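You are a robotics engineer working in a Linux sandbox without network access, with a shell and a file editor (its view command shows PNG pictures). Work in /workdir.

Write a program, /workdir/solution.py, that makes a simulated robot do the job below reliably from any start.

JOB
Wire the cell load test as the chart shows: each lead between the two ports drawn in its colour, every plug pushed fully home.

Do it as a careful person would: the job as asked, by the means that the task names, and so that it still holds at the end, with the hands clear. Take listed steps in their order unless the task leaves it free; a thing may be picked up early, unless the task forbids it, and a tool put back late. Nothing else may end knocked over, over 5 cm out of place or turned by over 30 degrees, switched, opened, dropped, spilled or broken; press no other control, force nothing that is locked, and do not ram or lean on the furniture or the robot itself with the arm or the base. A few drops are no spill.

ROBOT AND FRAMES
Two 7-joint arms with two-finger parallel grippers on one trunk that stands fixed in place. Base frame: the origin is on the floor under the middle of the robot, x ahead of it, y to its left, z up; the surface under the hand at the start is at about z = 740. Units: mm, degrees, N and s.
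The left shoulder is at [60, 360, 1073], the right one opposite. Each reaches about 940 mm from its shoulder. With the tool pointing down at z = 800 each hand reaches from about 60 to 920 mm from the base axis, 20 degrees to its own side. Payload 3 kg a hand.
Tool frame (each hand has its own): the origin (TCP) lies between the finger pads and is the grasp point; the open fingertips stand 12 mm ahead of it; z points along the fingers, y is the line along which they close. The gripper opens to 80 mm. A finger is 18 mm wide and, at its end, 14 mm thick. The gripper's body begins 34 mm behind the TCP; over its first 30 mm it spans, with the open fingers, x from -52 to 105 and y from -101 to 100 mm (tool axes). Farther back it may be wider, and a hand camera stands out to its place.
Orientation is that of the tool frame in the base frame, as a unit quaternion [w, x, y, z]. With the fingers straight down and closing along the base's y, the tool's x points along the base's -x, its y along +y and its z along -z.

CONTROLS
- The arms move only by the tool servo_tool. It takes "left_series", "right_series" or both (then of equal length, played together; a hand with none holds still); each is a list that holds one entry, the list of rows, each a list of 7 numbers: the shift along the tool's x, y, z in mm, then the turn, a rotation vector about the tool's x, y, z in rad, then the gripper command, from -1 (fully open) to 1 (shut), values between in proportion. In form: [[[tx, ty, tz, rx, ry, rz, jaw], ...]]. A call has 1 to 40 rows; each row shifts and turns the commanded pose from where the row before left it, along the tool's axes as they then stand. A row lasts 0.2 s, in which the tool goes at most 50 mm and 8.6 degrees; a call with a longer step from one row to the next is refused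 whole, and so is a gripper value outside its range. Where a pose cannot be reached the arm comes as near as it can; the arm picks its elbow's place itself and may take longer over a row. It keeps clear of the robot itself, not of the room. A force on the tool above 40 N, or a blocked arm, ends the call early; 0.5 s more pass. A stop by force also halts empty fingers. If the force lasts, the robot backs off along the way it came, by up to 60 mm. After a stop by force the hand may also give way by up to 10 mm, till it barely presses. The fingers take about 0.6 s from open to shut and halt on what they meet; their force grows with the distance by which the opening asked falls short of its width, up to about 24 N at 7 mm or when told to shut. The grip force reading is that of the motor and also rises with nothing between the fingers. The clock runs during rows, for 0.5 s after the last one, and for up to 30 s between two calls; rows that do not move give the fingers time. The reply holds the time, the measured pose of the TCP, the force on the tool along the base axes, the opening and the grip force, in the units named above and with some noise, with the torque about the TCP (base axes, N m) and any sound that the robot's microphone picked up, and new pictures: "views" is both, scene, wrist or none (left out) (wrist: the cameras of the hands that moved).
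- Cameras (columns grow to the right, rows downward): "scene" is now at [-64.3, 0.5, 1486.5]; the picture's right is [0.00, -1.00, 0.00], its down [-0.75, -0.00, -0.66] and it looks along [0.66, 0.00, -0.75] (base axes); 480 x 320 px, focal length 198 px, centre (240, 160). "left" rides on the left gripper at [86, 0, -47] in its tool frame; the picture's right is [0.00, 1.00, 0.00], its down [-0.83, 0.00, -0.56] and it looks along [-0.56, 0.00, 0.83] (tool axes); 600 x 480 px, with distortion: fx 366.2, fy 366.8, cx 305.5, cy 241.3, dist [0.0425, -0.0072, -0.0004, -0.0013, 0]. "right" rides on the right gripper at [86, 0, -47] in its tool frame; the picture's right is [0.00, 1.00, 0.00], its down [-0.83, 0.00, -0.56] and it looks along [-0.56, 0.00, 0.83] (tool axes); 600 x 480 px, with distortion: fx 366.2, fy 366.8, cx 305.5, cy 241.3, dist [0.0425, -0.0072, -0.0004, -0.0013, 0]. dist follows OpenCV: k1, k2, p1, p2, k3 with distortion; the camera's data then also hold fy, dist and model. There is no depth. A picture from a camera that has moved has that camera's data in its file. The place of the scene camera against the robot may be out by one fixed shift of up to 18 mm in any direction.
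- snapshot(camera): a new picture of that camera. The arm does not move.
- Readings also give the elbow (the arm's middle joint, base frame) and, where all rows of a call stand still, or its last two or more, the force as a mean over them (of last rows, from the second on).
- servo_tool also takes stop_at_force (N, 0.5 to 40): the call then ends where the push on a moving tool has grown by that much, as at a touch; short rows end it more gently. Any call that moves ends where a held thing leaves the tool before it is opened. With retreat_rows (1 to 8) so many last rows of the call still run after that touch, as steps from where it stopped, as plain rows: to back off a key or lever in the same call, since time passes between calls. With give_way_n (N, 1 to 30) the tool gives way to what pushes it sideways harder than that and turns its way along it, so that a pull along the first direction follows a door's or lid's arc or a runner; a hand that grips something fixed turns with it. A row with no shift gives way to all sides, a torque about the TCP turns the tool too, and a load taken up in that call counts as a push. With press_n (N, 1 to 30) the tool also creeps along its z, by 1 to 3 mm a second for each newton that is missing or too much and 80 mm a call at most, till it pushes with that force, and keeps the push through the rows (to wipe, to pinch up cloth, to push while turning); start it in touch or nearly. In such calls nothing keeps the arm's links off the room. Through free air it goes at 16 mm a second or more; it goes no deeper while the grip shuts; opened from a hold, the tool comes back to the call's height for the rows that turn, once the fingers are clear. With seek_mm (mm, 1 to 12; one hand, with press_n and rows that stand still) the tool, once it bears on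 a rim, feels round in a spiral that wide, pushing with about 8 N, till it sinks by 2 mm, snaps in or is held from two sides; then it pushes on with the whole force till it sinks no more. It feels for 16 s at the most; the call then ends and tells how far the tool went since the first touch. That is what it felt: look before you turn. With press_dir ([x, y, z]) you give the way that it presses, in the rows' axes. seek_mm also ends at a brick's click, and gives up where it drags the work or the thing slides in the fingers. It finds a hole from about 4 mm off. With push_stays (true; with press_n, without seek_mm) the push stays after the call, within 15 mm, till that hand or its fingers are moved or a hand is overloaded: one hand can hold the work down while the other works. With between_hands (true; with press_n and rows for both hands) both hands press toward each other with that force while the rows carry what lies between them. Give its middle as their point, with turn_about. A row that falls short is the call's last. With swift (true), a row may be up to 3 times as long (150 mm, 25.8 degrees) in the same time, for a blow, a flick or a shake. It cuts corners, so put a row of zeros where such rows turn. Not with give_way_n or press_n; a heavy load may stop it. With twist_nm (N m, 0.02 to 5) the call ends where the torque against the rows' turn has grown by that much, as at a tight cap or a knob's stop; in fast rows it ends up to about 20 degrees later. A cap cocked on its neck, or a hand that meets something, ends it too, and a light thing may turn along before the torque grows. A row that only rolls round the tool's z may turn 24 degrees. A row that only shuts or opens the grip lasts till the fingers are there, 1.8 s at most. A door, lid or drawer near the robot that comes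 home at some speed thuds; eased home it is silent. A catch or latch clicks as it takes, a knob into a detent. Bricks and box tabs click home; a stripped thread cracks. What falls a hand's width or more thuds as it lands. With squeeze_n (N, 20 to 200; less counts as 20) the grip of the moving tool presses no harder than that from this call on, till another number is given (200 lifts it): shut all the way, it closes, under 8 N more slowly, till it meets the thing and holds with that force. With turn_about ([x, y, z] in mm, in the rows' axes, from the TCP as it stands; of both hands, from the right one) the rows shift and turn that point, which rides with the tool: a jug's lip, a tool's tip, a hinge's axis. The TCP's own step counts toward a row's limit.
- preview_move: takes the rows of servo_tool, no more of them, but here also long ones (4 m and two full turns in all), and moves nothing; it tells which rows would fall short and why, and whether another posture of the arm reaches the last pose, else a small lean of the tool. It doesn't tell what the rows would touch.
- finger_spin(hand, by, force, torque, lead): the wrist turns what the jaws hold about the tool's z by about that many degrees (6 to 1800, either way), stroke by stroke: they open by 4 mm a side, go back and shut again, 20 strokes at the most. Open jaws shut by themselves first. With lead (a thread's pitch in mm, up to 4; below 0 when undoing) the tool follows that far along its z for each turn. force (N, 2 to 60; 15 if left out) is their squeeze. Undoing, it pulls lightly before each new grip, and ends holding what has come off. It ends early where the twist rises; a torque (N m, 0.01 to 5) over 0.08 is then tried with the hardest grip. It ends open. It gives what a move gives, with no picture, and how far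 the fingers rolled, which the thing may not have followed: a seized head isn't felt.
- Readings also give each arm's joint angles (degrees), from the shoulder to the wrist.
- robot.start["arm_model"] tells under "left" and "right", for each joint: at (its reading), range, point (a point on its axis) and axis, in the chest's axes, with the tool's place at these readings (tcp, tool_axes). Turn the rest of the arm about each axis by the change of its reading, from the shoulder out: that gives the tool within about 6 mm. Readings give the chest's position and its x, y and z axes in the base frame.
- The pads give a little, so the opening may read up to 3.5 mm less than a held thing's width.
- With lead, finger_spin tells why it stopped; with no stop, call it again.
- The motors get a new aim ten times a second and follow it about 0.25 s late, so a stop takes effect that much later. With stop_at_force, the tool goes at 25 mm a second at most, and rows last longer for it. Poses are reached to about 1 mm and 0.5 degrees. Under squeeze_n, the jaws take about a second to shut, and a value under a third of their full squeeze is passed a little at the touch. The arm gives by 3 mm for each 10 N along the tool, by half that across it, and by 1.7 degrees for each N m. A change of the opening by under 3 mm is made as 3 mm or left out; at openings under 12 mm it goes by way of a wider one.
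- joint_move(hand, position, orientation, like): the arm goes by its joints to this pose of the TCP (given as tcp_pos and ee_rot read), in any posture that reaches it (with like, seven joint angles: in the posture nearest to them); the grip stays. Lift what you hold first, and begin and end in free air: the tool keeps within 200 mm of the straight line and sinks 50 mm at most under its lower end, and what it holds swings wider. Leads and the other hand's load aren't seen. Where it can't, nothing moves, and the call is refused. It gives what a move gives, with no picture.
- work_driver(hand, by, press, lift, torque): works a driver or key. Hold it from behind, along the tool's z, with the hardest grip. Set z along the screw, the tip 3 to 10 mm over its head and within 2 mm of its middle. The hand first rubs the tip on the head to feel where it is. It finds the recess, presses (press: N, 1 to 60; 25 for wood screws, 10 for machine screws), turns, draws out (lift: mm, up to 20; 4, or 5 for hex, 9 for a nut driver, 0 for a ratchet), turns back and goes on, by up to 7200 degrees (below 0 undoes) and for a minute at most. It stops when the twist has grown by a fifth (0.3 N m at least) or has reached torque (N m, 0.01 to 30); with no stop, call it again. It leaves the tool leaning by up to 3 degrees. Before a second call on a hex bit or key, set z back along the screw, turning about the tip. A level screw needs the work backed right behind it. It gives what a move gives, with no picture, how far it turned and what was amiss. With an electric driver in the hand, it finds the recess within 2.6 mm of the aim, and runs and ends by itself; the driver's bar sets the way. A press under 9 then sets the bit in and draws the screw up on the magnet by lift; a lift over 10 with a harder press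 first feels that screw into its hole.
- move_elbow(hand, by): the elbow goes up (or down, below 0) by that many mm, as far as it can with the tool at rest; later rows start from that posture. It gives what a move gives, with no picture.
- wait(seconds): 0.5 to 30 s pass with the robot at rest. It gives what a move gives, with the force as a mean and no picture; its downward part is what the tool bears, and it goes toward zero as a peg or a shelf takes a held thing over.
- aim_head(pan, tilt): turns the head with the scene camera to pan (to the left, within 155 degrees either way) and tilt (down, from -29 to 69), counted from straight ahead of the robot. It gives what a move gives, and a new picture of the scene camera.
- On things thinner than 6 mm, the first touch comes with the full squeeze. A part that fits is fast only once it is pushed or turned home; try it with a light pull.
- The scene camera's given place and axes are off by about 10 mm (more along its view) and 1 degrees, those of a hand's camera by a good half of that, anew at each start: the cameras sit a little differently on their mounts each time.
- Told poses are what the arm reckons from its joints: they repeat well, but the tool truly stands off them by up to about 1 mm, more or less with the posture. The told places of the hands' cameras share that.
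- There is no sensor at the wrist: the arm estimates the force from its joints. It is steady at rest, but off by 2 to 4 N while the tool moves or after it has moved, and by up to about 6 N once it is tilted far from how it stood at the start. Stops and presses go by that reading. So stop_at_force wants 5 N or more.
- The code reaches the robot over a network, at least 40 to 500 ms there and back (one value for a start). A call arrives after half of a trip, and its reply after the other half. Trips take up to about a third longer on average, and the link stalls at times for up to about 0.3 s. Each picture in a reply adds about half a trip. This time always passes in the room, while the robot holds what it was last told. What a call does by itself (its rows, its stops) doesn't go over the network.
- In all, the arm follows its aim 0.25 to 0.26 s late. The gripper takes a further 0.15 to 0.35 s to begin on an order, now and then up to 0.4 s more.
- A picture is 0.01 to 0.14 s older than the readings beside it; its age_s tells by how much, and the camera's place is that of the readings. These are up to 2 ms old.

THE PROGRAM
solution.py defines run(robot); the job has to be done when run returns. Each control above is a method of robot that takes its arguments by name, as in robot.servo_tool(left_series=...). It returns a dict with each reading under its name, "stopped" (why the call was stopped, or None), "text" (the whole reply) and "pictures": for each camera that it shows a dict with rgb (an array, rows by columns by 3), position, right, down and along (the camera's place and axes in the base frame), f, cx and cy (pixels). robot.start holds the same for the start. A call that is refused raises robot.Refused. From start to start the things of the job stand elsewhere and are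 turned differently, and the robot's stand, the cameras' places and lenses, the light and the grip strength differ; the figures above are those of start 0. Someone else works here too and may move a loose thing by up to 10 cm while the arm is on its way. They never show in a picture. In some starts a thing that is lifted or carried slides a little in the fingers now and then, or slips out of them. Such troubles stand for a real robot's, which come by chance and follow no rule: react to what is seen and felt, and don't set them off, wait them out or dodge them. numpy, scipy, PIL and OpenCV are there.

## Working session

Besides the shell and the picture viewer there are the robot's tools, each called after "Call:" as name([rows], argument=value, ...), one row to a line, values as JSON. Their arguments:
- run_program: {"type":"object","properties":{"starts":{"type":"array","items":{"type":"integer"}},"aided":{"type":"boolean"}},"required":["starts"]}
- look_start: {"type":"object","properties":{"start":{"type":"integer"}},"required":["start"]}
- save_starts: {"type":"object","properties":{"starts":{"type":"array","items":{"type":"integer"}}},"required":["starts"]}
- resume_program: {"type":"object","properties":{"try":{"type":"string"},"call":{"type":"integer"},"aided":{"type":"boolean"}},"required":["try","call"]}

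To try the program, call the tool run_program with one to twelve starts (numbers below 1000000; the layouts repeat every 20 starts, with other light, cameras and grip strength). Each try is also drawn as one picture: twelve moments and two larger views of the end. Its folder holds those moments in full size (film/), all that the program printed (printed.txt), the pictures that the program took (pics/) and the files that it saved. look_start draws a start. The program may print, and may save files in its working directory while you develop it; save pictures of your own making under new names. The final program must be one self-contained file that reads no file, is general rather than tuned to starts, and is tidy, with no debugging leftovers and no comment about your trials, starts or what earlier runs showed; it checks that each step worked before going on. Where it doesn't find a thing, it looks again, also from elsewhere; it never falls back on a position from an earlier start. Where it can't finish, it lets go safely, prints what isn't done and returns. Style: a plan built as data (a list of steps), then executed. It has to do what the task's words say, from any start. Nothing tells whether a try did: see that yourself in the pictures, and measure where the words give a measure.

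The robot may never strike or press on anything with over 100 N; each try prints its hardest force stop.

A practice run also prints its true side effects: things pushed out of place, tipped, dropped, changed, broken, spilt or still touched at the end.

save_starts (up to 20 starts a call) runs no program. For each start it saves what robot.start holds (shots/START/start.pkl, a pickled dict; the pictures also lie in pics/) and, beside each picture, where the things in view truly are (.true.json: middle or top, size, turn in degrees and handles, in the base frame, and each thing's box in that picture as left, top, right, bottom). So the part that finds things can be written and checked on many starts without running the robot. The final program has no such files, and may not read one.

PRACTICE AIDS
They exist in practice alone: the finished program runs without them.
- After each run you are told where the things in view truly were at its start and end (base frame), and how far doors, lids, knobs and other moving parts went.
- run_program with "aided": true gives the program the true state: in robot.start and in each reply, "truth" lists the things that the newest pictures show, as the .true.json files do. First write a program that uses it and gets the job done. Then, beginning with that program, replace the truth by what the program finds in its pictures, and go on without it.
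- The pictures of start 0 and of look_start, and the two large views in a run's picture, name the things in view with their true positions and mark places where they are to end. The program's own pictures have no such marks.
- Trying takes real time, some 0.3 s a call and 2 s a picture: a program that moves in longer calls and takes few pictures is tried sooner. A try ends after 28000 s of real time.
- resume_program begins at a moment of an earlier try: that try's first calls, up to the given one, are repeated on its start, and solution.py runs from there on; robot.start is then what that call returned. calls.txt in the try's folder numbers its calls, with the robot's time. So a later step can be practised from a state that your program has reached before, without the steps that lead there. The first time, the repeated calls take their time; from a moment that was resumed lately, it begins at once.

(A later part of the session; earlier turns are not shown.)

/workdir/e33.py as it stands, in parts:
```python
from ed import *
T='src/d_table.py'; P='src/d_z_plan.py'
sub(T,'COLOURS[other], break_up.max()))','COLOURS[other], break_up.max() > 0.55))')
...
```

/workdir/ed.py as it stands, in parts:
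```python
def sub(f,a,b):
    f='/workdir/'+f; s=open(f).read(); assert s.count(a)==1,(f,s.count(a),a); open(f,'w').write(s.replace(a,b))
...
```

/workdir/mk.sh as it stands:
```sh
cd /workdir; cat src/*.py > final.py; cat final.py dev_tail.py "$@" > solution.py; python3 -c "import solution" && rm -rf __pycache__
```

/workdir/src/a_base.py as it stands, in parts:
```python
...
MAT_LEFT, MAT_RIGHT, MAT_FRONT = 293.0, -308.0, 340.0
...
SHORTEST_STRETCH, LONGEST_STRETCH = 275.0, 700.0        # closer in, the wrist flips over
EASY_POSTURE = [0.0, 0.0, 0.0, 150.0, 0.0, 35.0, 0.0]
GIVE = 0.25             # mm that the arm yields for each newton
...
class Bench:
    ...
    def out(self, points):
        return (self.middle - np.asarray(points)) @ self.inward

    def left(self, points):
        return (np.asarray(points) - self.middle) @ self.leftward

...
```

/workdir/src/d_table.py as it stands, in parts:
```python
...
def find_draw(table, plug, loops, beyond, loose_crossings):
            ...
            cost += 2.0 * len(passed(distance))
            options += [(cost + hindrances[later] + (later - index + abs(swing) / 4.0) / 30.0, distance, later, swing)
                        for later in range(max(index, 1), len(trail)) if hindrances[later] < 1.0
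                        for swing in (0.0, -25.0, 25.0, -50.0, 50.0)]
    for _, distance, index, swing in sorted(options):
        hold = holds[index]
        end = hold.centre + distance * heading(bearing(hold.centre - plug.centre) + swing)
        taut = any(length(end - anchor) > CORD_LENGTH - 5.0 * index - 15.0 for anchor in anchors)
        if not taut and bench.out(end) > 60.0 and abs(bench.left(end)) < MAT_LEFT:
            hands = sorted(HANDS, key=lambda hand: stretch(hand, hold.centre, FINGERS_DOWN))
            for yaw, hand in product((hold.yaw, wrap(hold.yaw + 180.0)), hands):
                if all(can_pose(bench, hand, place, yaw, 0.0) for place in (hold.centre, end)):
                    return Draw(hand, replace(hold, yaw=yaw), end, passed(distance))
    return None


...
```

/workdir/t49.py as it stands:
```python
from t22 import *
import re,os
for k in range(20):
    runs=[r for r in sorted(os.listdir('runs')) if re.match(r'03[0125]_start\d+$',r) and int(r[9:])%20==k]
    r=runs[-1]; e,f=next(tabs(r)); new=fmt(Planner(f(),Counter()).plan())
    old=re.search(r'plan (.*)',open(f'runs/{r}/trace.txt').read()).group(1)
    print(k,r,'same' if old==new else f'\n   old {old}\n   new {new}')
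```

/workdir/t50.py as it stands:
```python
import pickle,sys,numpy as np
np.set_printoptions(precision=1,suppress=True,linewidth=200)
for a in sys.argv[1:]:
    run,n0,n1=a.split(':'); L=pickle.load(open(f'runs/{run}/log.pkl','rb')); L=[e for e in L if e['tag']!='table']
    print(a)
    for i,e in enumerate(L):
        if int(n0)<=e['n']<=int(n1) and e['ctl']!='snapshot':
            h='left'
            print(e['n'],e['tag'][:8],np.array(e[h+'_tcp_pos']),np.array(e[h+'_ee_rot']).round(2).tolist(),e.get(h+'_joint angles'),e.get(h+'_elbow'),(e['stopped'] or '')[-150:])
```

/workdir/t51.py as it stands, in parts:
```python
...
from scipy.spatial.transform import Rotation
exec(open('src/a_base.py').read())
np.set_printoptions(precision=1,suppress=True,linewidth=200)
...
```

View /workdir/start0/pics/000_scene.png

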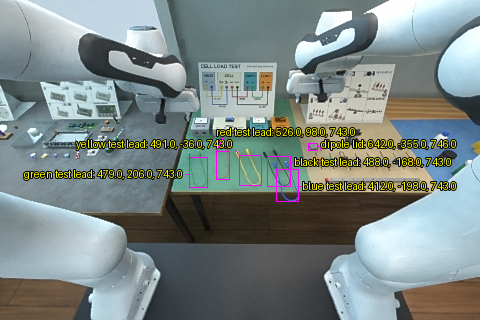

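```bash
cd /workdir && python3 - <<'E'
from ed import *
sub('src/a_base.py','EASY_POSTURE = [0.0, 0.0, 0.0, 150.0, 0.0, 35.0, 0.0]','EASY_POSTURE = [0.0, -30.0, 0.0, 150.0, 0.0, 60.0, 0.0]')
sub('src/d_table.py','if not taut and bench.out(end) > 60.0 and abs(bench.left(end)) < MAT_LEFT:','if not taut and 60.0 < bench.out(end) < MAT_FRONT + 50.0 and abs(bench.left(end)) < MAT_LEFT:')
E
sh mk.sh; python3 t49.py; cat runs/038_start149/trace.txt | head -60; python3 res.py 038_start149 141
```

```text
0 032_start100 same
1 032_start101 same
2 035_start102 same
3 035_start103 same
4 035_start104 
   old pl-bla5 pl-bla9 pl-red6 pl-red4 pl-gre8 pl-gre7 dr-yel dr-yel pl-yel0 pl-yel2 dr-blu pl-blu3 pl-blu1
   new pl-bla5 pl-bla9 pl-red6 pl-red4 pl-blu3 pl-blu1 dr-gre pl-gre8 pl-gre7 dr-yel dr-yel pl-yel0 pl-yel2
5 032_start105 same
6 035_start126 same
7 035_start107 same
8 035_start108 same
9 035_start109 
   old pl-bla5 pl-bla9 pl-red6 pl-red4 pl-gre8 pl-gre7 dr-yel dr-yel pl-yel0 pl-yel2 pl-blu3 pl-blu1
   new pl-yel0 pl-yel2 pl-bla5 pl-bla9 dr-red pl-red6 pl-red4 pl-blu3 pl-blu1 dr-gre dr-gre pl-gre8 pl-gre7
10 035_start110 
   old pl-yel0 pl-yel2 pl-bla9 pl-bla5 pl-red6 pl-red4 dr-blu pl-blu3 pl-blu1 dr-gre pl-gre8 pl-gre7
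   new pl-yel0 pl-yel2 pl-bla9 pl-bla5 pl-red6 pl-red4 dr-gre pl-gre8 pl-gre7 dr-blu pl-blu3 pl-blu1
11 035_start111 same
12 032_start112 
   old pl-bla5 pl-bla9 pl-gre8 pl-gre7 pl-yel0 pl-yel2 dr-red pl-red6 pl-red4 dr-blu pl-blu3 pl-blu1
   new pl-bla5 pl-bla9 pl-gre8 pl-gre7 pl-red6 pl-red4 dr-yel dr-yel pl-yel0 pl-yel2 dr-blu pl-blu3 pl-blu1
13 032_start113 same
14 032_start134 same
15 035_start115 same
16 035_start116 
   old pl-blu3 pl-blu1 pl-yel0 pl-yel2 pl-bla5 pl-bla9 dr-red pl-red6 pl-red4 dr-gre pl-gre8 pl-gre7
   new pl-red6 pl-red4 pl-bla9 pl-bla5 pl-gre8 pl-gre7 dr-yel dr-yel pl-yel0 pl-yel2 pl-blu3 pl-blu1
17 032_start117 same
18 035_start118 same
19 032_start119 same
[0 t=0] locate_bench
[3 t=2] calibrate right
    mount [-6.1 -2.9 -9.5 -0.1  0.   0.2] Bench(middle=array([674.7,  62.7, 765.4]), yaw=-0.07340432119755903)
[21 t=38] calibrate left
    mount [ 5.4 -0.8 -2.6 -0.3 -0.9  0.5] Bench(middle=array([674.8,  61.2, 765.7]), yaw=-0.09481984535638048)
[38 t=71] study_chart
[43 t=81] wire
   plan pl-yel0 pl-yel2 pl-bla5 pl-bla9 dr-red pl-red6 pl-red4 pl-blu3 pl-blu1 dr-gre dr-gre pl-gre8 pl-gre7
[47 t=86] plug_in yellow(51,6,-3) 0
    grasp l along -3.0 tilt 0.0  clutter 0.0  w10.9 back14
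    carried (43,234,-0) True
     # 57 plug_in the force on the tool changed by as much | None
     # 58 press it sank and bears again, or is held from | snap
    press 24.0 True out 17.3
    press 22.0 True out 17.0
   plan pl-yel2 pl-bla5 pl-bla9 dr-red pl-red6 pl-red4 pl-blu3 pl-blu1 dr-gre dr-gre pl-gre8 pl-gre7
[65 t=156] plug_in yellow(43,-28,-65) 2
    grasp l along -3.0 tilt 0.0 roll7 clutter 0.0  w11.2 
    carried (43,118,-0) True
     # 74 plug_in the force on the tool changed by as much | None
     # 75 press it sank and bears again, or is held from | snap
    press 24.0 True out 16.3
    press 22.0 True out 16.1
   plan pl-bla9 pl-bla5 dr-red pl-red6 pl-red4 pl-blu3 pl-blu1 dr-gre dr-gre pl-gre8 pl-gre7
[90 t=229] plug_in black(133,-111,-6) 9
    grasp r along -3.0 tilt 0.0  clutter 0.0  w10.9 
    carried (42,-232,-0) True
     # 99 plug_in the force on the tool changed by as much | None
     # 100 press it sank and bears again, or is held from | snap
    press 24.0 True out 15.8
    press 22.0 True out 15.4
   plan pl-bla5 dr-red pl-red6 pl-red4 pl-blu3 pl-blu1 dr-gre dr-gre dr-gre pl-gre8 pl-gre7
[115 t=297] plug_in black(113,-63,52) 5
    grasp r along -3.0 tilt 0.0  clutter 0.0  w10.9 
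    carried (43,-0,-0) True
     # 124 plug_in the force on the tool changed by as much | None
    press 24.0 False out 21.0
     # 126 press  | snap
    press 30.0 True out 13.8
   plan dr-red pl-red6 pl-red4 pl-blu3 pl-blu1 dr-gre dr-gre pl-gre8 pl-gre7
[132 t=362] draw red(128,132,-18)
   plan pl-red6 pl-red4 pl-blu3 pl-blu1 dr-gre to-gre dr-gre pl-gre8 pl-gre7
[153 t=414] plug_in red(245,104,-13) 6
    grasp l along -3.0 tilt 0.0  clutter 0.1  w10.9 
    carried (43,-78,-0) False
    carried red(245,104,-13) True
   TROUBLE the red lead was held back
   MISSING ['green']
   plan dr-red pl-red6 pl-red4 pl-blu3 pl-blu1 to-gre pl-gre7
[178 t=470] draw red(245,104,-13)
   MISSING ['green']
   plan pl-red6 pl-red4 pl-blu3 pl-blu1
[199 t=517] plug_in red(268,106,-14) 6
    grasp l along -3.0 tilt 0.0  clutter 0.1  w10.9 
    carried (43,-78,-0) False
    carried red(267,107,-14) True
   TROUBLE the red lead was held back
   MISSING ['green']
   plan dr-red pl-red6 pl-red4 pl-blu3 pl-blu1 to-gre pl-gre7
[224 t=574] draw red(268,106,-13)
```

Call:
resume_program(try="runs/038_start149", call=141)

```text
start 149: the program ran to its end; ended at 919 s after 140 calls; force stops 0; side effects: none; picture: runs/039_start149/film.png
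truly, at the start (base frame, mm): yellow test lead middle [511.0, 55.0, 743.0]; yellow test plug middle [632.0, 70.0, 746.0], turned -92.0 degrees; yellow test plug middle [631.0, 18.0, 746.0], turned -93.0 degrees; blue test lead middle [402.0, -146.0, 743.0]; blue test plug middle [525.0, -133.0, 746.0], turned -96.0 degrees; blue test plug middle [519.0, -185.0, 746.0], turned -96.0 degrees; red test lead middle [430.0, 206.0, 744.0]; red test plug middle [553.0, 196.0, 746.0], turned -104.0 degrees; red test plug middle [538.0, 147.0, 746.0], turned -109.0 degrees; green test lead middle [448.0, 264.0, 743.0]; green test plug middle [566.0, 297.0, 746.0], turned -86.0 degrees; green test plug middle [569.0, 245.0, 746.0], turned -93.0 degrees; black test lead middle [435.0, -15.0, 743.0]; black test plug middle [558.0, -5.0, 746.0], turned -94.0 degrees; black test plug middle [550.0, -50.0, 746.0], turned -96.0 degrees; dipole lid middle [592.0, -305.0, 746.0], turned -82.0 degrees
truly, at the end (base frame, mm): yellow test lead middle [551.0, 234.0, 752.0]; yellow test plug middle [668.0, 180.0, 766.0], turned -90.0 degrees; blue test lead middle [562.0, 194.0, 754.0]; blue test plug middle [668.0, 140.0, 766.0], turned -90.0 degrees; red test lead middle [557.0, 27.0, 753.0]; red test plug middle [668.0, 100.0, 766.0], turned -90.0 degrees; red test plug middle [668.0, -16.0, 766.0], turned -90.0 degrees; green test lead middle [550.0, -95.0, 752.0]; green test plug middle [668.0, -56.0, 766.0], turned -90.0 degrees; green test plug middle [668.0, -132.0, 766.0], turned -90.0 degrees; black test lead middle [566.0, -55.0, 752.0]; black test plug middle [668.0, 60.0, 766.0], turned -90.0 degrees; black test plug middle [668.0, -172.0, 766.0], turned -90.0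 degrees; black dipole element middle [487.0, -429.0, 757.0], turned -88.0 degrees; purple director element middle [487.0, -490.0, 753.0], turned -92.0 degrees; green director element middle [487.0, -367.0, 753.0], turned -94.0 degrees
All ten plugs are home as the chart shows.
```

```bash
cd /workdir; cat runs/039_start149/trace.txt | head -70; grep -n joint_move runs/039_start149/calls.txt; python3 t50.py 039_start149:1:8; sh mk.sh
```

```text
[0 t=397] restore
[0 t=397] wire
   plan pl-red6 pl-red4 pl-blu3 pl-blu1 to-gre dr-gre pl-gre8 pl-gre7
[7 t=412] plug_in red(245,103,-13) 6
    grasp l along -3.0 tilt 0.0  clutter 0.1  w10.9 
    carried (43,-78,-0) True
     # 16 plug_in the force on the tool changed by as much | None
     # 17 press it sank and bears again, or is held from | snap
    press 24.0 True out 16.7
    press 22.0 True out 16.4
   plan pl-red4 pl-blu3 pl-blu1 dr-gre dr-gre pl-gre8 pl-gre7
[24 t=484] plug_in red(217,162,-16) 4
    grasp l along -3.0 tilt 0.0  clutter 0.3  w10.9 back13
    carried (42,38,-0) True
     # 34 plug_in the force on the tool changed by as much | None
     # 35 press it sank and bears again, or is held from | snap
    press 24.0 True out 17.4
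    press 22.0 True out 17.2
   plan pl-blu3 pl-blu1 dr-gre dr-gre pl-gre8 pl-gre7
[42 t=548] plug_in blue(159,-193,-6) 3
    grasp r along -3.0 tilt 0.0  clutter 0.0  w10.9 
    carried (43,80,-0) True
     # 51 plug_in the force on the tool changed by as much | None
     # 52 press it sank and bears again, or is held from | snap
    press 24.0 True out 18.1
    press 22.0 True out 17.8
   plan pl-blu1 dr-gre dr-gre pl-gre8 pl-gre7
[59 t=612] plug_in blue(143,-215,-80) 1
    grasp l along -3.0 tilt 0.0  clutter 0.0  w10.9 
    carried (43,194,-0) True
     # 68 plug_in the force on the tool changed by as much | None
     # 69 press it sank and bears again, or is held from | snap
    press 24.0 True out 16.8
    press 22.0 True out 16.3
   plan dr-gre pl-gre8 pl-gre7
[76 t=689] draw green(115,182,-2)
   plan pl-gre8 pl-gre7
[89 t=726] plug_in green(226,183,10) 8
    grasp l along -3.0 tilt 0.0  clutter 0.0  w10.9 back12
    carried (43,-194,-0) True
     # 100 press it sank and bears again, or is held from | snap
    press 24.0 True out 17.0
    press 22.0 True out 16.6
   plan pl-gre7
[107 t=802] plug_in green(178,150,97) 7
    grasp r along -3.0 tilt 0.0  clutter 0.2  w11.6 back14
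    carried (43,-116,-0) True
    press 24.0 False out 19.0
     # 119 press  | snap
    press 30.0 True out 14.1
    stands_out 0 -0.0
    stands_out 1 0.2
    stands_out 2 -0.2
    stands_out 3 0.2
    stands_out 4 -0.2
    stands_out 5 0.2
    stands_out 6 0.2
    stands_out 7 -0.0
    stands_out 8 0.2
    stands_out 9 0.2
   plan 
[137 t=909] withdraw
real 222
144:144 405.6 s joint_move
039_start149:1:8
1 survey [270.7 248.8 905.8] [-0.0, -0.53, 0.85, -0.0] [-90.9, 10.9, 124.6, 154.3, 163.7, -32.6, -68.6] [128.1, 375.0, 1392.2] 
2 survey [272.4 251.  906.9] [-0.0, -0.52, 0.85, -0.0] [-91.0, 11.3, 124.1, 154.2, 163.3, -32.9, -69.2] [127.9, 377.9, 1392.0] 
3 survey [ 420.3  429.5 1050.3] [0.0, 0.0, 1.0, 0.0] [-4.7, -31.2, -6.0, 152.3, -3.6, 58.8, -8.0] [-34.1, 361.0, 1385.8] 
4 survey [ 512.8  197.2 1015.7] [-0.17, 0.0, 0.98, 0.0] [7.8, 3.1, 9.9, 120.7, 5.6, 75.2, 15.4] [155.0, 333.1, 1384.2] 
5 survey [ 512.8  197.3 1015.8] [-0.17, 0.0, 0.98, -0.0] [7.7, 3.1, 9.9, 120.7, 5.6, 75.1, 15.4] [155.0, 333.1, 1384.2] 
8 pick_up [ 512.8  197.2 1015.7] [-0.17, 0.0, 0.98, -0.0] [7.8, 3.1, 9.9, 120.7, 5.6, 75.1, 15.4] [155.0, 333.1, 1384.2] 
```

View /workdir/runs/039_start149/film.png

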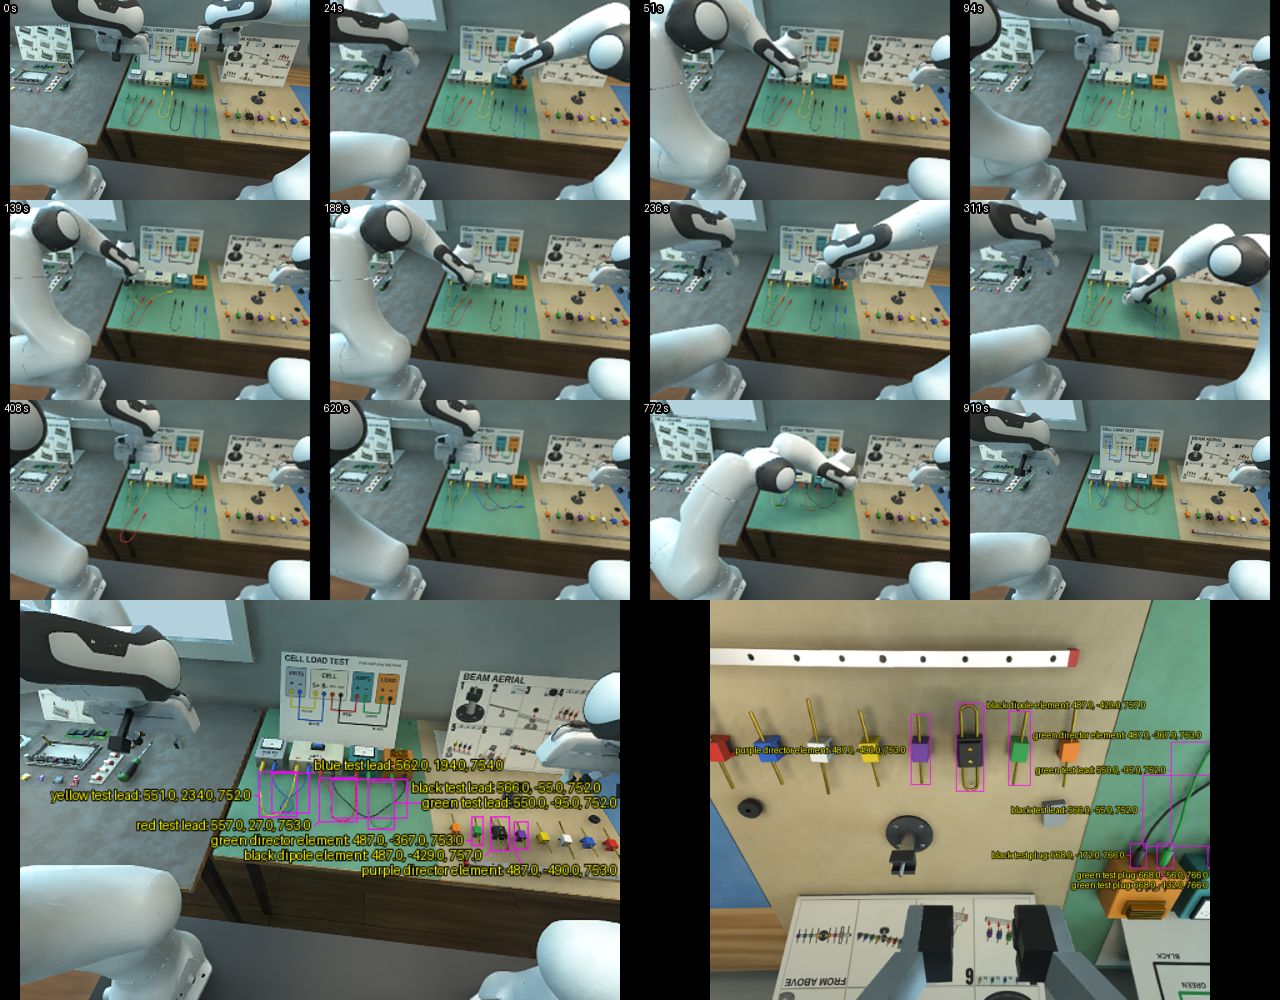

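```bash
cd /workdir && grep -n -B8 -A8 "passed its" runs/038_start132/trace.txt | cut -c1-160; tail -3 solution.py | cut -c1-100; grep -c restore solution.py
```

```text
52-   plan dr-yel pl-yel0 pl-yel2 pl-blu3 pl-blu1
53-[149 t=402] draw yellow(135,-26,-5)
54-   plan pl-yel0 pl-yel2 pl-blu3 pl-blu1
55-[162 t=432] plug_in yellow(135,28,-1) 0
56-    grasp l along -3.0 tilt 0.0  clutter 0.4  w12.6 back6
57-     # 170 carry the force on the tool changed by as much | None
58-    carried (43,234,0) False
59-    carried yellow(133,28,-3) True
60:     # 172 lay_down the force on the tool passed its limit a | None
61-   TROUBLE the yellow lead was held back
62-   plan sh-yel0 pl-yel0 pl-yel2 pl-blu3 pl-blu1
63-[178 t=468] shift yellow(133,29,-11) 0
64-    grasp r along 11.0 tilt 0.0  clutter 1.0 FIRST w10.9 back20
65-     # 186 carry the force on the tool changed by as much | None
66-    carried yellow(158,130,17) False
67-    carried yellow(133,29,-11) True
68-   TROUBLE the yellow lead was held back
    try: real_run(SPY[0])
    except Exception: note(traceback.format_exc()); print('CRASH',traceback.format_exc()[-150:])
    note('real',round(time.time()-t0)); SPY[0].save()
0
```

Call:
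run_program(starts=[169,189,209,163,176,178,164,172,170,165])

```text
start 169: the program ran to its end; ended at 867 s after 308 calls; force stops 0; side effects: none; picture: runs/040_start169/film.png
truly, at the start (base frame, mm): yellow test lead middle [511.0, 55.0, 743.0]; yellow test plug middle [632.0, 70.0, 746.0], turned -92.0 degrees; yellow test plug middle [631.0, 18.0, 746.0], turned -93.0 degrees; blue test lead middle [402.0, -146.0, 743.0]; red test lead middle [430.0, 206.0, 744.0]; red test plug middle [553.0, 196.0, 746.0], turned -104.0 degrees; red test plug middle [538.0, 147.0, 746.0], turned -109.0 degrees; green test lead middle [447.0, 265.0, 743.0]; green test plug middle [566.0, 297.0, 746.0], turned -86.0 degrees; green test plug middle [569.0, 245.0, 746.0], turned -93.0 degrees; black test lead middle [435.0, -15.0, 743.0]; black test plug middle [558.0, -5.0, 746.0], turned -94.0 degrees; black test plug middle [550.0, -50.0, 746.0], turned -96.0 degrees; dipole lid middle [592.0, -305.0, 746.0], turned -82.0 degrees; orange director element middle [487.0, -306.0, 753.0], turned -87.0 degrees; green director element middle [487.0, -367.0, 753.0], turned -94.0 degrees
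truly, at the end (base frame, mm): yellow test lead middle [551.0, 243.0, 753.0]; yellow test plug middle [668.0, 180.0, 766.0], turned -90.0 degrees; blue test lead middle [562.0, 193.0, 754.0]; blue test plug middle [668.0, 140.0, 766.0], turned -90.0 degrees; red test lead middle [551.0, 37.0, 754.0]; red test plug middle [668.0, 100.0, 766.0], turned -90.0 degrees; red test plug middle [668.0, -16.0, 766.0], turned -90.0 degrees; green test lead middle [550.0, -94.0, 753.0]; green test plug middle [669.0, -132.0, 766.0], turned -90.0 degrees; black test lead middle [581.0, -57.0, 760.0]; black test plug middle [668.0, 60.0, 766.0], turned 90.0 degrees; black test plug middle [669.0, -172.0, 766.0], turned 90.0 degrees; black dipole element middle [487.0, -428.0, 757.0], turned -88.0 degrees; purple director element middle [487.0, -489.0, 753.0], turned -92.0 degrees; green director element middle [487.0, -367.0, 753.0], turned -94.0 degrees; aerial boom middle [385.0, -516.0, 747.0], turned -90.0 degrees
All ten plugs are home as the chart shows.

start 189: the program ran to its end; ended at 953 s after 318 calls; force stops 0; side effects: none; picture: runs/040_start189/film.png
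truly, at the start (base frame, mm): yellow test lead middle [511.0, 55.0, 743.0]; yellow test plug middle [632.0, 70.0, 746.0], turned -92.0 degrees; yellow test plug middle [631.0, 18.0, 746.0], turned -93.0 degrees; blue test lead middle [402.0, -146.0, 743.0]; blue test plug middle [525.0, -133.0, 746.0], turned -96.0 degrees; blue test plug middle [519.0, -185.0, 746.0], turned -96.0 degrees; red test lead middle [430.0, 206.0, 744.0]; red test plug middle [553.0, 196.0, 746.0], turned -104.0 degrees; red test plug middle [538.0, 147.0, 746.0], turned -109.0 degrees; green test lead middle [448.0, 264.0, 743.0]; green test plug middle [566.0, 297.0, 746.0], turned -86.0 degrees; green test plug middle [569.0, 245.0, 746.0], turned -93.0 degrees; black test lead middle [435.0, -15.0, 743.0]; black test plug middle [558.0, -5.0, 746.0], turned -94.0 degrees; dipole lid middle [592.0, -305.0, 746.0], turned -82.0 degrees; wiring chart middle [914.0, 62.0, 873.0], turned -90.0 degrees
truly, at the end (base frame, mm): yellow test lead middle [552.0, 239.0, 751.0]; yellow test plug middle [668.0, 180.0, 766.0], turned -90.0 degrees; blue test lead middle [563.0, 195.0, 754.0]; blue test plug middle [668.0, 140.0, 766.0], turned -90.0 degrees; red test lead middle [553.0, 29.0, 758.0]; red test plug middle [668.0, 100.0, 766.0], turned -90.0 degrees; red test plug middle [668.0, -16.0, 766.0], turned -90.0 degrees; green test lead middle [550.0, -93.0, 752.0]; green test plug middle [668.0, -56.0, 766.0], turned -90.0 degrees; green test plug middle [668.0, -132.0, 766.0], turned -90.0 degrees; black test lead middle [566.0, -55.0, 751.0]; black test plug middle [668.0, 60.0, 766.0], turned -90.0 degrees; black test plug middle [668.0, -172.0, 766.0], turned -90.0 degrees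; black dipole element middle [487.0, -429.0, 757.0], turned -88.0 degrees; purple director element middle [487.0, -490.0, 753.0], turned -92.0 degrees; green director element middle [487.0, -367.0, 753.0], turned -94.0 degrees
All ten plugs are home as the chart shows.

start 209: the program ran to its end; ended at 827 s after 291 calls; force stops 0; side effects: none; picture: runs/040_start209/film.png
truly, at the start (base frame, mm): yellow test lead middle [511.0, 55.0, 743.0]; yellow test plug middle [632.0, 70.0, 746.0], turned -92.0 degrees; yellow test plug middle [631.0, 18.0, 746.0], turned -93.0 degrees; blue test lead middle [402.0, -146.0, 743.0]; blue test plug middle [519.0, -184.0, 746.0], turned -96.0 degrees; red test lead middle [430.0, 206.0, 744.0]; red test plug middle [553.0, 196.0, 746.0], turned -104.0 degrees; red test plug middle [538.0, 147.0, 746.0], turned -109.0 degrees; green test lead middle [447.0, 265.0, 743.0]; green test plug middle [566.0, 297.0, 746.0], turned -86.0 degrees; green test plug middle [569.0, 245.0, 746.0], turned -93.0 degrees; black test lead middle [435.0, -15.0, 743.0]; black test plug middle [558.0, -5.0, 746.0], turned -94.0 degrees; black test plug middle [550.0, -50.0, 746.0], turned -96.0 degrees; dipole lid middle [592.0, -305.0, 746.0], turned -82.0 degrees; orange director element middle [487.0, -306.0, 753.0], turned -87.0 degrees
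truly, at the end (base frame, mm): yellow test lead middle [552.0, 223.0, 756.0]; yellow test plug middle [668.0, 180.0, 766.0], turned 31.0 degrees; blue test lead middle [564.0, 190.0, 754.0]; blue test plug middle [668.0, 140.0, 766.0], turned -90.0 degrees; red test lead middle [551.0, 42.0, 752.0]; red test plug middle [668.0, 100.0, 766.0], turned -90.0 degrees; red test plug middle [668.0, -16.0, 766.0], turned -90.0 degrees; green test lead middle [550.0, -92.0, 752.0]; green test plug middle [668.0, -56.0, 766.0], turned -90.0 degrees; green test plug middle [668.0, -132.0, 766.0], turned -90.0 degrees; black test lead middle [566.0, -56.0, 752.0]; black test plug middle [668.0, 60.0, 766.0], turned -90.0 degrees; black test plug middle [669.0, -172.0, 766.0], turned -90.0 degrees; black dipole element middle [487.0, -428.0, 757.0], turned -88.0 degrees; purple director element middle [487.0, -489.0, 753.0], turned -92.0 degrees; green director element middle [487.0, -367.0, 753.0], turned -94.0 degrees
All ten plugs are home as the chart shows.

start 163: the program ran to its end; ended at 735 s after 265 calls; force stops 0; side effects: none; picture: runs/040_start163/film.png
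truly, at the start (base frame, mm): yellow test lead middle [520.0, -44.0, 743.0]; yellow test plug middle [637.0, -3.0, 746.0], turned -83.0 degrees; yellow test plug middle [642.0, -53.0, 746.0], turned -83.0 degrees; blue test lead middle [436.0, -187.0, 743.0]; blue test plug middle [558.0, -167.0, 746.0], turned -93.0 degrees; blue test plug middle [555.0, -219.0, 746.0], turned -93.0 degrees; red test lead middle [466.0, 62.0, 744.0]; red test plug middle [583.0, 99.0, 746.0], turned -82.0 degrees; red test plug middle [589.0, 47.0, 746.0], turned -86.0 degrees; green test lead middle [496.0, 121.0, 743.0]; green test plug middle [595.0, 194.0, 746.0], turned -65.0 degrees; green test plug middle [617.0, 147.0, 746.0], turned -68.0 degrees; black test lead middle [548.0, -98.0, 743.0]; black test plug middle [670.0, -104.0, 746.0], turned -101.0 degrees; black test plug middle [658.0, -154.0, 746.0], turned -106.0 degrees; orange director element middle [537.0, -406.0, 753.0], turned -87.0 degrees
truly, at the end (base frame, mm): yellow test lead middle [611.0, 146.0, 759.0]; yellow test plug middle [718.0, 196.0, 766.0], turned -103.0 degrees; yellow test plug middle [718.0, 80.0, 766.0], turned -90.0 degrees; blue test lead middle [613.0, 93.0, 752.0]; blue test plug middle [718.0, 40.0, 766.0], turned -90.0 degrees; blue test plug middle [718.0, 156.0, 766.0], turned -89.0 degrees; red test lead middle [601.0, -59.0, 752.0]; red test plug middle [718.0, 0.0, 766.0], turned -90.0 degrees; red test plug middle [718.0, -116.0, 766.0], turned -90.0 degrees; green test lead middle [600.0, -190.0, 752.0]; green test plug middle [718.0, -156.0, 766.0], turned -90.0 degrees; green test plug middle [719.0, -232.0, 766.0], turned -90.0 degrees; black test lead middle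 [616.0, -158.0, 751.0]; black test plug middle [718.0, -40.0, 766.0], turned -89.0 degrees; black test plug middle [719.0, -272.0, 766.0], turned -90.0 degrees; orange director element middle [537.0, -406.0, 753.0], turned -87.0 degrees
All ten plugs are home as the chart shows.

start 176: the program ran to its end; ended at 1360 s after 406 calls; force stops 0; side effects: none; picture: runs/040_start176/film.png
truly, at the start (base frame, mm): yellow test lead middle [463.0, -21.0, 743.0]; yellow test plug middle [573.0, 35.0, 746.0], turned -76.0 degrees; yellow test plug middle [586.0, -16.0, 746.0], turned -77.0 degrees; blue test lead middle [376.0, -253.0, 743.0]; blue test plug middle [470.0, -174.0, 746.0], turned -62.0 degrees; blue test plug middle [494.0, -220.0, 746.0], turned -62.0 degrees; red test lead middle [423.0, 126.0, 743.0]; red test plug middle [545.0, 144.0, 746.0], turned -94.0 degrees; red test plug middle [541.0, 93.0, 746.0], turned -94.0 degrees; green test lead middle [497.0, 217.0, 743.0]; green test plug middle [613.0, 260.0, 746.0], turned -82.0 degrees; green test plug middle [620.0, 208.0, 746.0], turned -82.0 degrees; black test lead middle [420.0, -74.0, 743.0]; black test plug middle [542.0, -63.0, 746.0], turned -97.0 degrees; black test plug middle [537.0, -115.0, 746.0], turned -98.0 degrees; orange director element middle [487.0, -356.0, 753.0], turned -87.0 degrees
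truly, at the end (base frame, mm): yellow test lead middle [586.0, 170.0, 756.0]; yellow test plug middle [668.0, 130.0, 766.0], turned -90.0 degrees; blue test lead middle [562.0, 140.0, 757.0]; blue test plug middle [668.0, 90.0, 766.0], turned -90.0 degrees; red test lead middle [551.0, -4.0, 751.0]; red test plug middle [668.0, 50.0, 766.0], turned -90.0 degrees; red test plug middle [668.0, -66.0, 766.0], turned -90.0 degrees; green test lead middle [553.0, -124.0, 754.0]; green test plug middle [668.0, -106.0, 766.0], turned -90.0 degrees; green test plug middle [668.0, -182.0, 766.0], turned -91.0 degrees; black test lead middle [565.0, -104.0, 752.0]; black test plug middle [668.0, 10.0, 766.0], turned -90.0 degrees; black test plug middle [668.0, -222.0, 766.0], turned -90.0 degrees; green director element middle [487.0, -417.0, 753.0], turned -94.0 degrees; black dipole element middle [487.0, -479.0, 757.0], turned -88.0 degrees; orange director element middle [487.0, -356.0, 753.0], turned -87.0 degrees
All ten plugs are home as the chart shows.

start 178: the program ran to its end; ended at 797 s after 273 calls; force stops 0; side effects: none; picture: runs/040_start178/film.png
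truly, at the start (base frame, mm): yellow test lead middle [426.0, -63.0, 744.0]; yellow test plug middle [544.0, -74.0, 746.0], turned -108.0 degrees; yellow test plug middle [538.0, -120.0, 746.0], turned -107.0 degrees; blue test lead middle [431.0, -337.0, 743.0]; blue test plug middle [541.0, -283.0, 746.0], turned -76.0 degrees; blue test plug middle [554.0, -333.0, 746.0], turned -76.0 degrees; red test lead middle [473.0, -6.0, 744.0]; red test plug middle [589.0, 36.0, 746.0], turned -81.0 degrees; red test plug middle [596.0, -16.0, 746.0], turned -85.0 degrees; green test lead middle [418.0, 152.0, 743.0]; green test plug middle [539.0, 132.0, 746.0], turned -112.0 degrees; green test plug middle [520.0, 84.0, 746.0], turned -112.0 degrees; black test lead middle [430.0, -228.0, 743.0]; black test plug middle [535.0, -164.0, 746.0], turned -71.0 degrees; black test plug middle [552.0, -213.0, 746.0], turned -71.0 degrees; orange director element middle [487.0, -456.0, 753.0], turned -87.0 degrees
truly, at the end (base frame, mm): yellow test lead middle [554.0, 79.0, 764.0]; yellow test plug middle [668.0, 30.0, 766.0], turned 90.0 degrees; yellow test plug middle [668.0, 146.0, 766.0], turned -90.0 degrees; blue test lead middle [562.0, 52.0, 751.0]; blue test plug middle [668.0, -10.0, 766.0], turned -90.0 degrees; blue test plug middle [668.0, 106.0, 766.0], turned -90.0 degrees; red test lead middle [552.0, -117.0, 756.0]; red test plug middle [668.0, -166.0, 766.0], turned 90.0 degrees; red test plug middle [668.0, -50.0, 766.0], turned 91.0 degrees; green test lead middle [550.0, -243.0, 752.0]; green test plug middle [669.0, -206.0, 766.0], turned -90.0 degrees; green test plug middle [669.0, -282.0, 766.0], turned -90.0 degrees; black test lead middle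 [566.0, -206.0, 752.0]; black test plug middle [669.0, -90.0, 766.0], turned -90.0 degrees; black test plug middle [669.0, -322.0, 766.0], turned -90.0 degrees; orange director element middle [487.0, -456.0, 753.0], turned -87.0 degrees
All ten plugs are home as the chart shows.

start 164: the program ran to its end; ended at 878 s after 283 calls; force stops 0; side effects: none; picture: runs/040_start164/film.png
truly, at the start (base frame, mm): yellow test lead middle [491.0, -64.0, 743.0]; yellow test plug middle [614.0, -67.0, 746.0], turned -103.0 degrees; yellow test plug middle [602.0, -118.0, 746.0], turned -103.0 degrees; blue test lead middle [426.0, -354.0, 743.0]; blue test plug middle [509.0, -263.0, 746.0], turned -54.0 degrees; blue test plug middle [539.0, -305.0, 746.0], turned -54.0 degrees; red test lead middle [414.0, -24.0, 744.0]; red test plug middle [526.0, 34.0, 746.0], turned -74.0 degrees; red test plug middle [535.0, -19.0, 746.0], turned -73.0 degrees; green test lead middle [443.0, 106.0, 743.0]; green test plug middle [564.0, 131.0, 746.0], turned -91.0 degrees; green test plug middle [563.0, 79.0, 746.0], turned -91.0 degrees; black test lead middle [501.0, -265.0, 743.0]; black test plug middle [618.0, -226.0, 746.0], turned -84.0 degrees; black test plug middle [624.0, -277.0, 746.0], turned -84.0 degrees; dipole lid middle [592.0, -455.0, 746.0], turned -82.0 degrees
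truly, at the end (base frame, mm): yellow test lead middle [554.0, 103.0, 754.0]; yellow test plug middle [668.0, 146.0, 766.0], turned -90.0 degrees; yellow test plug middle [668.0, 30.0, 766.0], turned -90.0 degrees; blue test lead middle [563.0, 45.0, 752.0]; blue test plug middle [668.0, -10.0, 766.0], turned -90.0 degrees; blue test plug middle [668.0, 106.0, 766.0], turned -90.0 degrees; red test lead middle [551.0, -108.0, 751.0]; red test plug middle [668.0, -50.0, 766.0], turned -90.0 degrees; red test plug middle [669.0, -166.0, 766.0], turned -90.0 degrees; green test lead middle [550.0, -243.0, 752.0]; green test plug middle [669.0, -206.0, 766.0], turned -90.0 degrees; green test plug middle [669.0, -282.0, 766.0], turned -90.0 degrees; black test lead middle [566.0, -206.0, 753.0]; black test plug middle [669.0, -90.0, 766.0], turned -90.0 degrees; black test plug middle [669.0, -322.0, 766.0], turned -90.0 degrees; orange director element middle [487.0, -456.0, 753.0], turned -87.0 degrees
All ten plugs are home as the chart shows.

start 172: the program ran to its end; ended at 850 s after 299 calls; force stops 0; side effects: none; picture: runs/040_start172/film.png
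truly, at the start (base frame, mm): yellow test lead middle [482.0, -126.0, 743.0]; yellow test plug middle [605.0, -112.0, 746.0], turned -96.0 degrees; yellow test plug middle [600.0, -164.0, 746.0], turned -96.0 degrees; blue test lead middle [469.0, -304.0, 743.0]; blue test plug middle [586.0, -341.0, 746.0], turned -120.0 degrees; blue test plug middle [560.0, -386.0, 746.0], turned -120.0 degrees; red test lead middle [547.0, -45.0, 743.0]; red test plug middle [669.0, -28.0, 746.0], turned -94.0 degrees; red test plug middle [665.0, -80.0, 746.0], turned -94.0 degrees; green test lead middle [444.0, -4.0, 743.0]; green test plug middle [567.0, 8.0, 746.0], turned -97.0 degrees; green test plug middle [561.0, -44.0, 746.0], turned -97.0 degrees; black test lead middle [495.0, -221.0, 743.0]; black test plug middle [618.0, -213.0, 746.0], turned -99.0 degrees; black test plug middle [611.0, -265.0, 746.0], turned -99.0 degrees; wiring chart middle [956.0, -144.0, 873.0], turned -91.0 degrees
truly, at the end (base frame, mm): yellow test lead middle [602.0, 46.0, 751.0]; yellow test plug middle [718.0, 96.0, 766.0], turned -90.0 degrees; yellow test plug middle [718.0, -20.0, 766.0], turned -90.0 degrees; blue test lead middle [612.0, -5.0, 753.0]; blue test plug middle [718.0, -60.0, 766.0], turned -90.0 degrees; blue test plug middle [718.0, 56.0, 766.0], turned -90.0 degrees; red test lead middle [601.0, -158.0, 754.0]; red test plug middle [719.0, -100.0, 766.0], turned -90.0 degrees; red test plug middle [719.0, -216.0, 766.0], turned -90.0 degrees; green test lead middle [600.0, -290.0, 752.0]; green test plug middle [719.0, -256.0, 766.0], turned -90.0 degrees; green test plug middle [719.0, -332.0, 766.0], turned -90.0 degrees; black test lead middle [616.0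, -256.0, 752.0]; black test plug middle [718.0, -140.0, 766.0], turned -90.0 degrees; black test plug middle [719.0, -372.0, 766.0], turned -90.0 degrees; orange director element middle [537.0, -506.0, 753.0], turned -87.0 degrees
All ten plugs are home as the chart shows.

start 170: the program ran to its end; ended at 771 s after 263 calls; force stops 0; side effects: none; picture: runs/040_start170/film.png
truly, at the start (base frame, mm): yellow test lead middle [468.0, -61.0, 743.0]; yellow test plug middle [588.0, -36.0, 746.0], turned -91.0 degrees; yellow test plug middle [588.0, -88.0, 746.0], turned -91.0 degrees; blue test lead middle [497.0, -232.0, 743.0]; blue test plug middle [618.0, -255.0, 746.0], turned -114.0 degrees; blue test plug middle [597.0, -303.0, 746.0], turned -110.0 degrees; red test lead middle [448.0, 96.0, 743.0]; red test plug middle [569.0, 70.0, 746.0], turned -114.0 degrees; red test plug middle [547.0, 23.0, 746.0], turned -114.0 degrees; green test lead middle [444.0, 253.0, 743.0]; green test plug middle [562.0, 216.0, 746.0], turned -120.0 degrees; green test plug middle [536.0, 171.0, 746.0], turned -120.0 degrees; black test lead middle [454.0, -208.0, 744.0]; black test plug middle [556.0, -139.0, 746.0], turned -69.0 degrees; black test plug middle [576.0, -187.0, 746.0], turned -67.0 degrees; orange director element middle [487.0, -406.0, 753.0], turned -87.0 degrees
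truly, at the end (base frame, mm): yellow test lead middle [570.0, 109.0, 750.0]; yellow test plug middle [668.0, 196.0, 766.0], turned -90.0 degrees; yellow test plug middle [668.0, 80.0, 766.0], turned -90.0 degrees; blue test lead middle [563.0, 92.0, 755.0]; blue test plug middle [668.0, 40.0, 766.0], turned -90.0 degrees; blue test plug middle [668.0, 156.0, 766.0], turned -90.0 degrees; red test lead middle [555.0, -71.0, 752.0]; red test plug middle [668.0, 0.0, 766.0], turned -90.0 degrees; red test plug middle [669.0, -116.0, 766.0], turned -90.0 degrees; green test lead middle [550.0, -193.0, 752.0]; green test plug middle [669.0, -156.0, 766.0], turned -90.0 degrees; green test plug middle [669.0, -232.0, 766.0], turned -90.0 degrees; black test lead middle [566.0, -156.0, 752.0]; black test plug middle [668.0, -40.0, 766.0], turned -90.0 degrees; black test plug middle [669.0, -272.0, 766.0], turned -90.0 degrees; orange director element middle [487.0, -406.0, 753.0], turned -87.0 degrees
All ten plugs are home as the chart shows.

start 165: the program ran to its end; ended at 753 s after 273 calls; force stops 0; side effects: none; picture: runs/040_start165/film.png
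truly, at the start (base frame, mm): yellow test lead middle [425.0, -103.0, 743.0]; yellow test plug middle [525.0, -30.0, 746.0], turned -67.0 degrees; yellow test plug middle [546.0, -78.0, 746.0], turned -66.0 degrees; blue test lead middle [450.0, -259.0, 743.0]; blue test plug middle [572.0, -246.0, 746.0], turned -96.0 degrees; blue test plug middle [567.0, -298.0, 746.0], turned -96.0 degrees; red test lead middle [496.0, -45.0, 743.0]; red test plug middle [615.0, -7.0, 746.0], turned -83.0 degrees; red test plug middle [617.0, -60.0, 746.0], turned -84.0 degrees; green test lead middle [468.0, 147.0, 743.0]; green test plug middle [586.0, 180.0, 746.0], turned -87.0 degrees; green test plug middle [589.0, 128.0, 746.0], turned -87.0 degrees; black test lead middle [488.0, -210.0, 743.0]; black test plug middle [581.0, -130.0, 746.0], turned -61.0 degrees; black test plug middle [606.0, -176.0, 746.0], turned -61.0 degrees; orange director element middle [487.0, -406.0, 753.0], turned -87.0 degrees
truly, at the end (base frame, mm): yellow test lead middle [553.0, 149.0, 751.0]; yellow test plug middle [668.0, 196.0, 766.0], turned -90.0 degrees; yellow test plug middle [668.0, 80.0, 766.0], turned -90.0 degrees; blue test lead middle [562.0, 104.0, 758.0]; blue test plug middle [668.0, 40.0, 766.0], turned -90.0 degrees; blue test plug middle [668.0, 156.0, 766.0], turned -90.0 degrees; red test lead middle [551.0, -59.0, 752.0]; red test plug middle [668.0, 0.0, 766.0], turned -90.0 degrees; red test plug middle [669.0, -116.0, 766.0], turned -90.0 degrees; green test lead middle [550.0, -192.0, 752.0]; green test plug middle [668.0, -156.0, 766.0], turned -90.0 degrees; green test plug middle [669.0, -232.0, 766.0], turned -90.0 degrees; black test lead middle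 [565.0, -154.0, 753.0]; black test plug middle [668.0, -40.0, 766.0], turned -90.0 degrees; black test plug middle [669.0, -272.0, 766.0], turned -91.0 degrees; orange director element middle [487.0, -406.0, 753.0], turned -87.0 degrees
All ten plugs are home as the chart shows.
```

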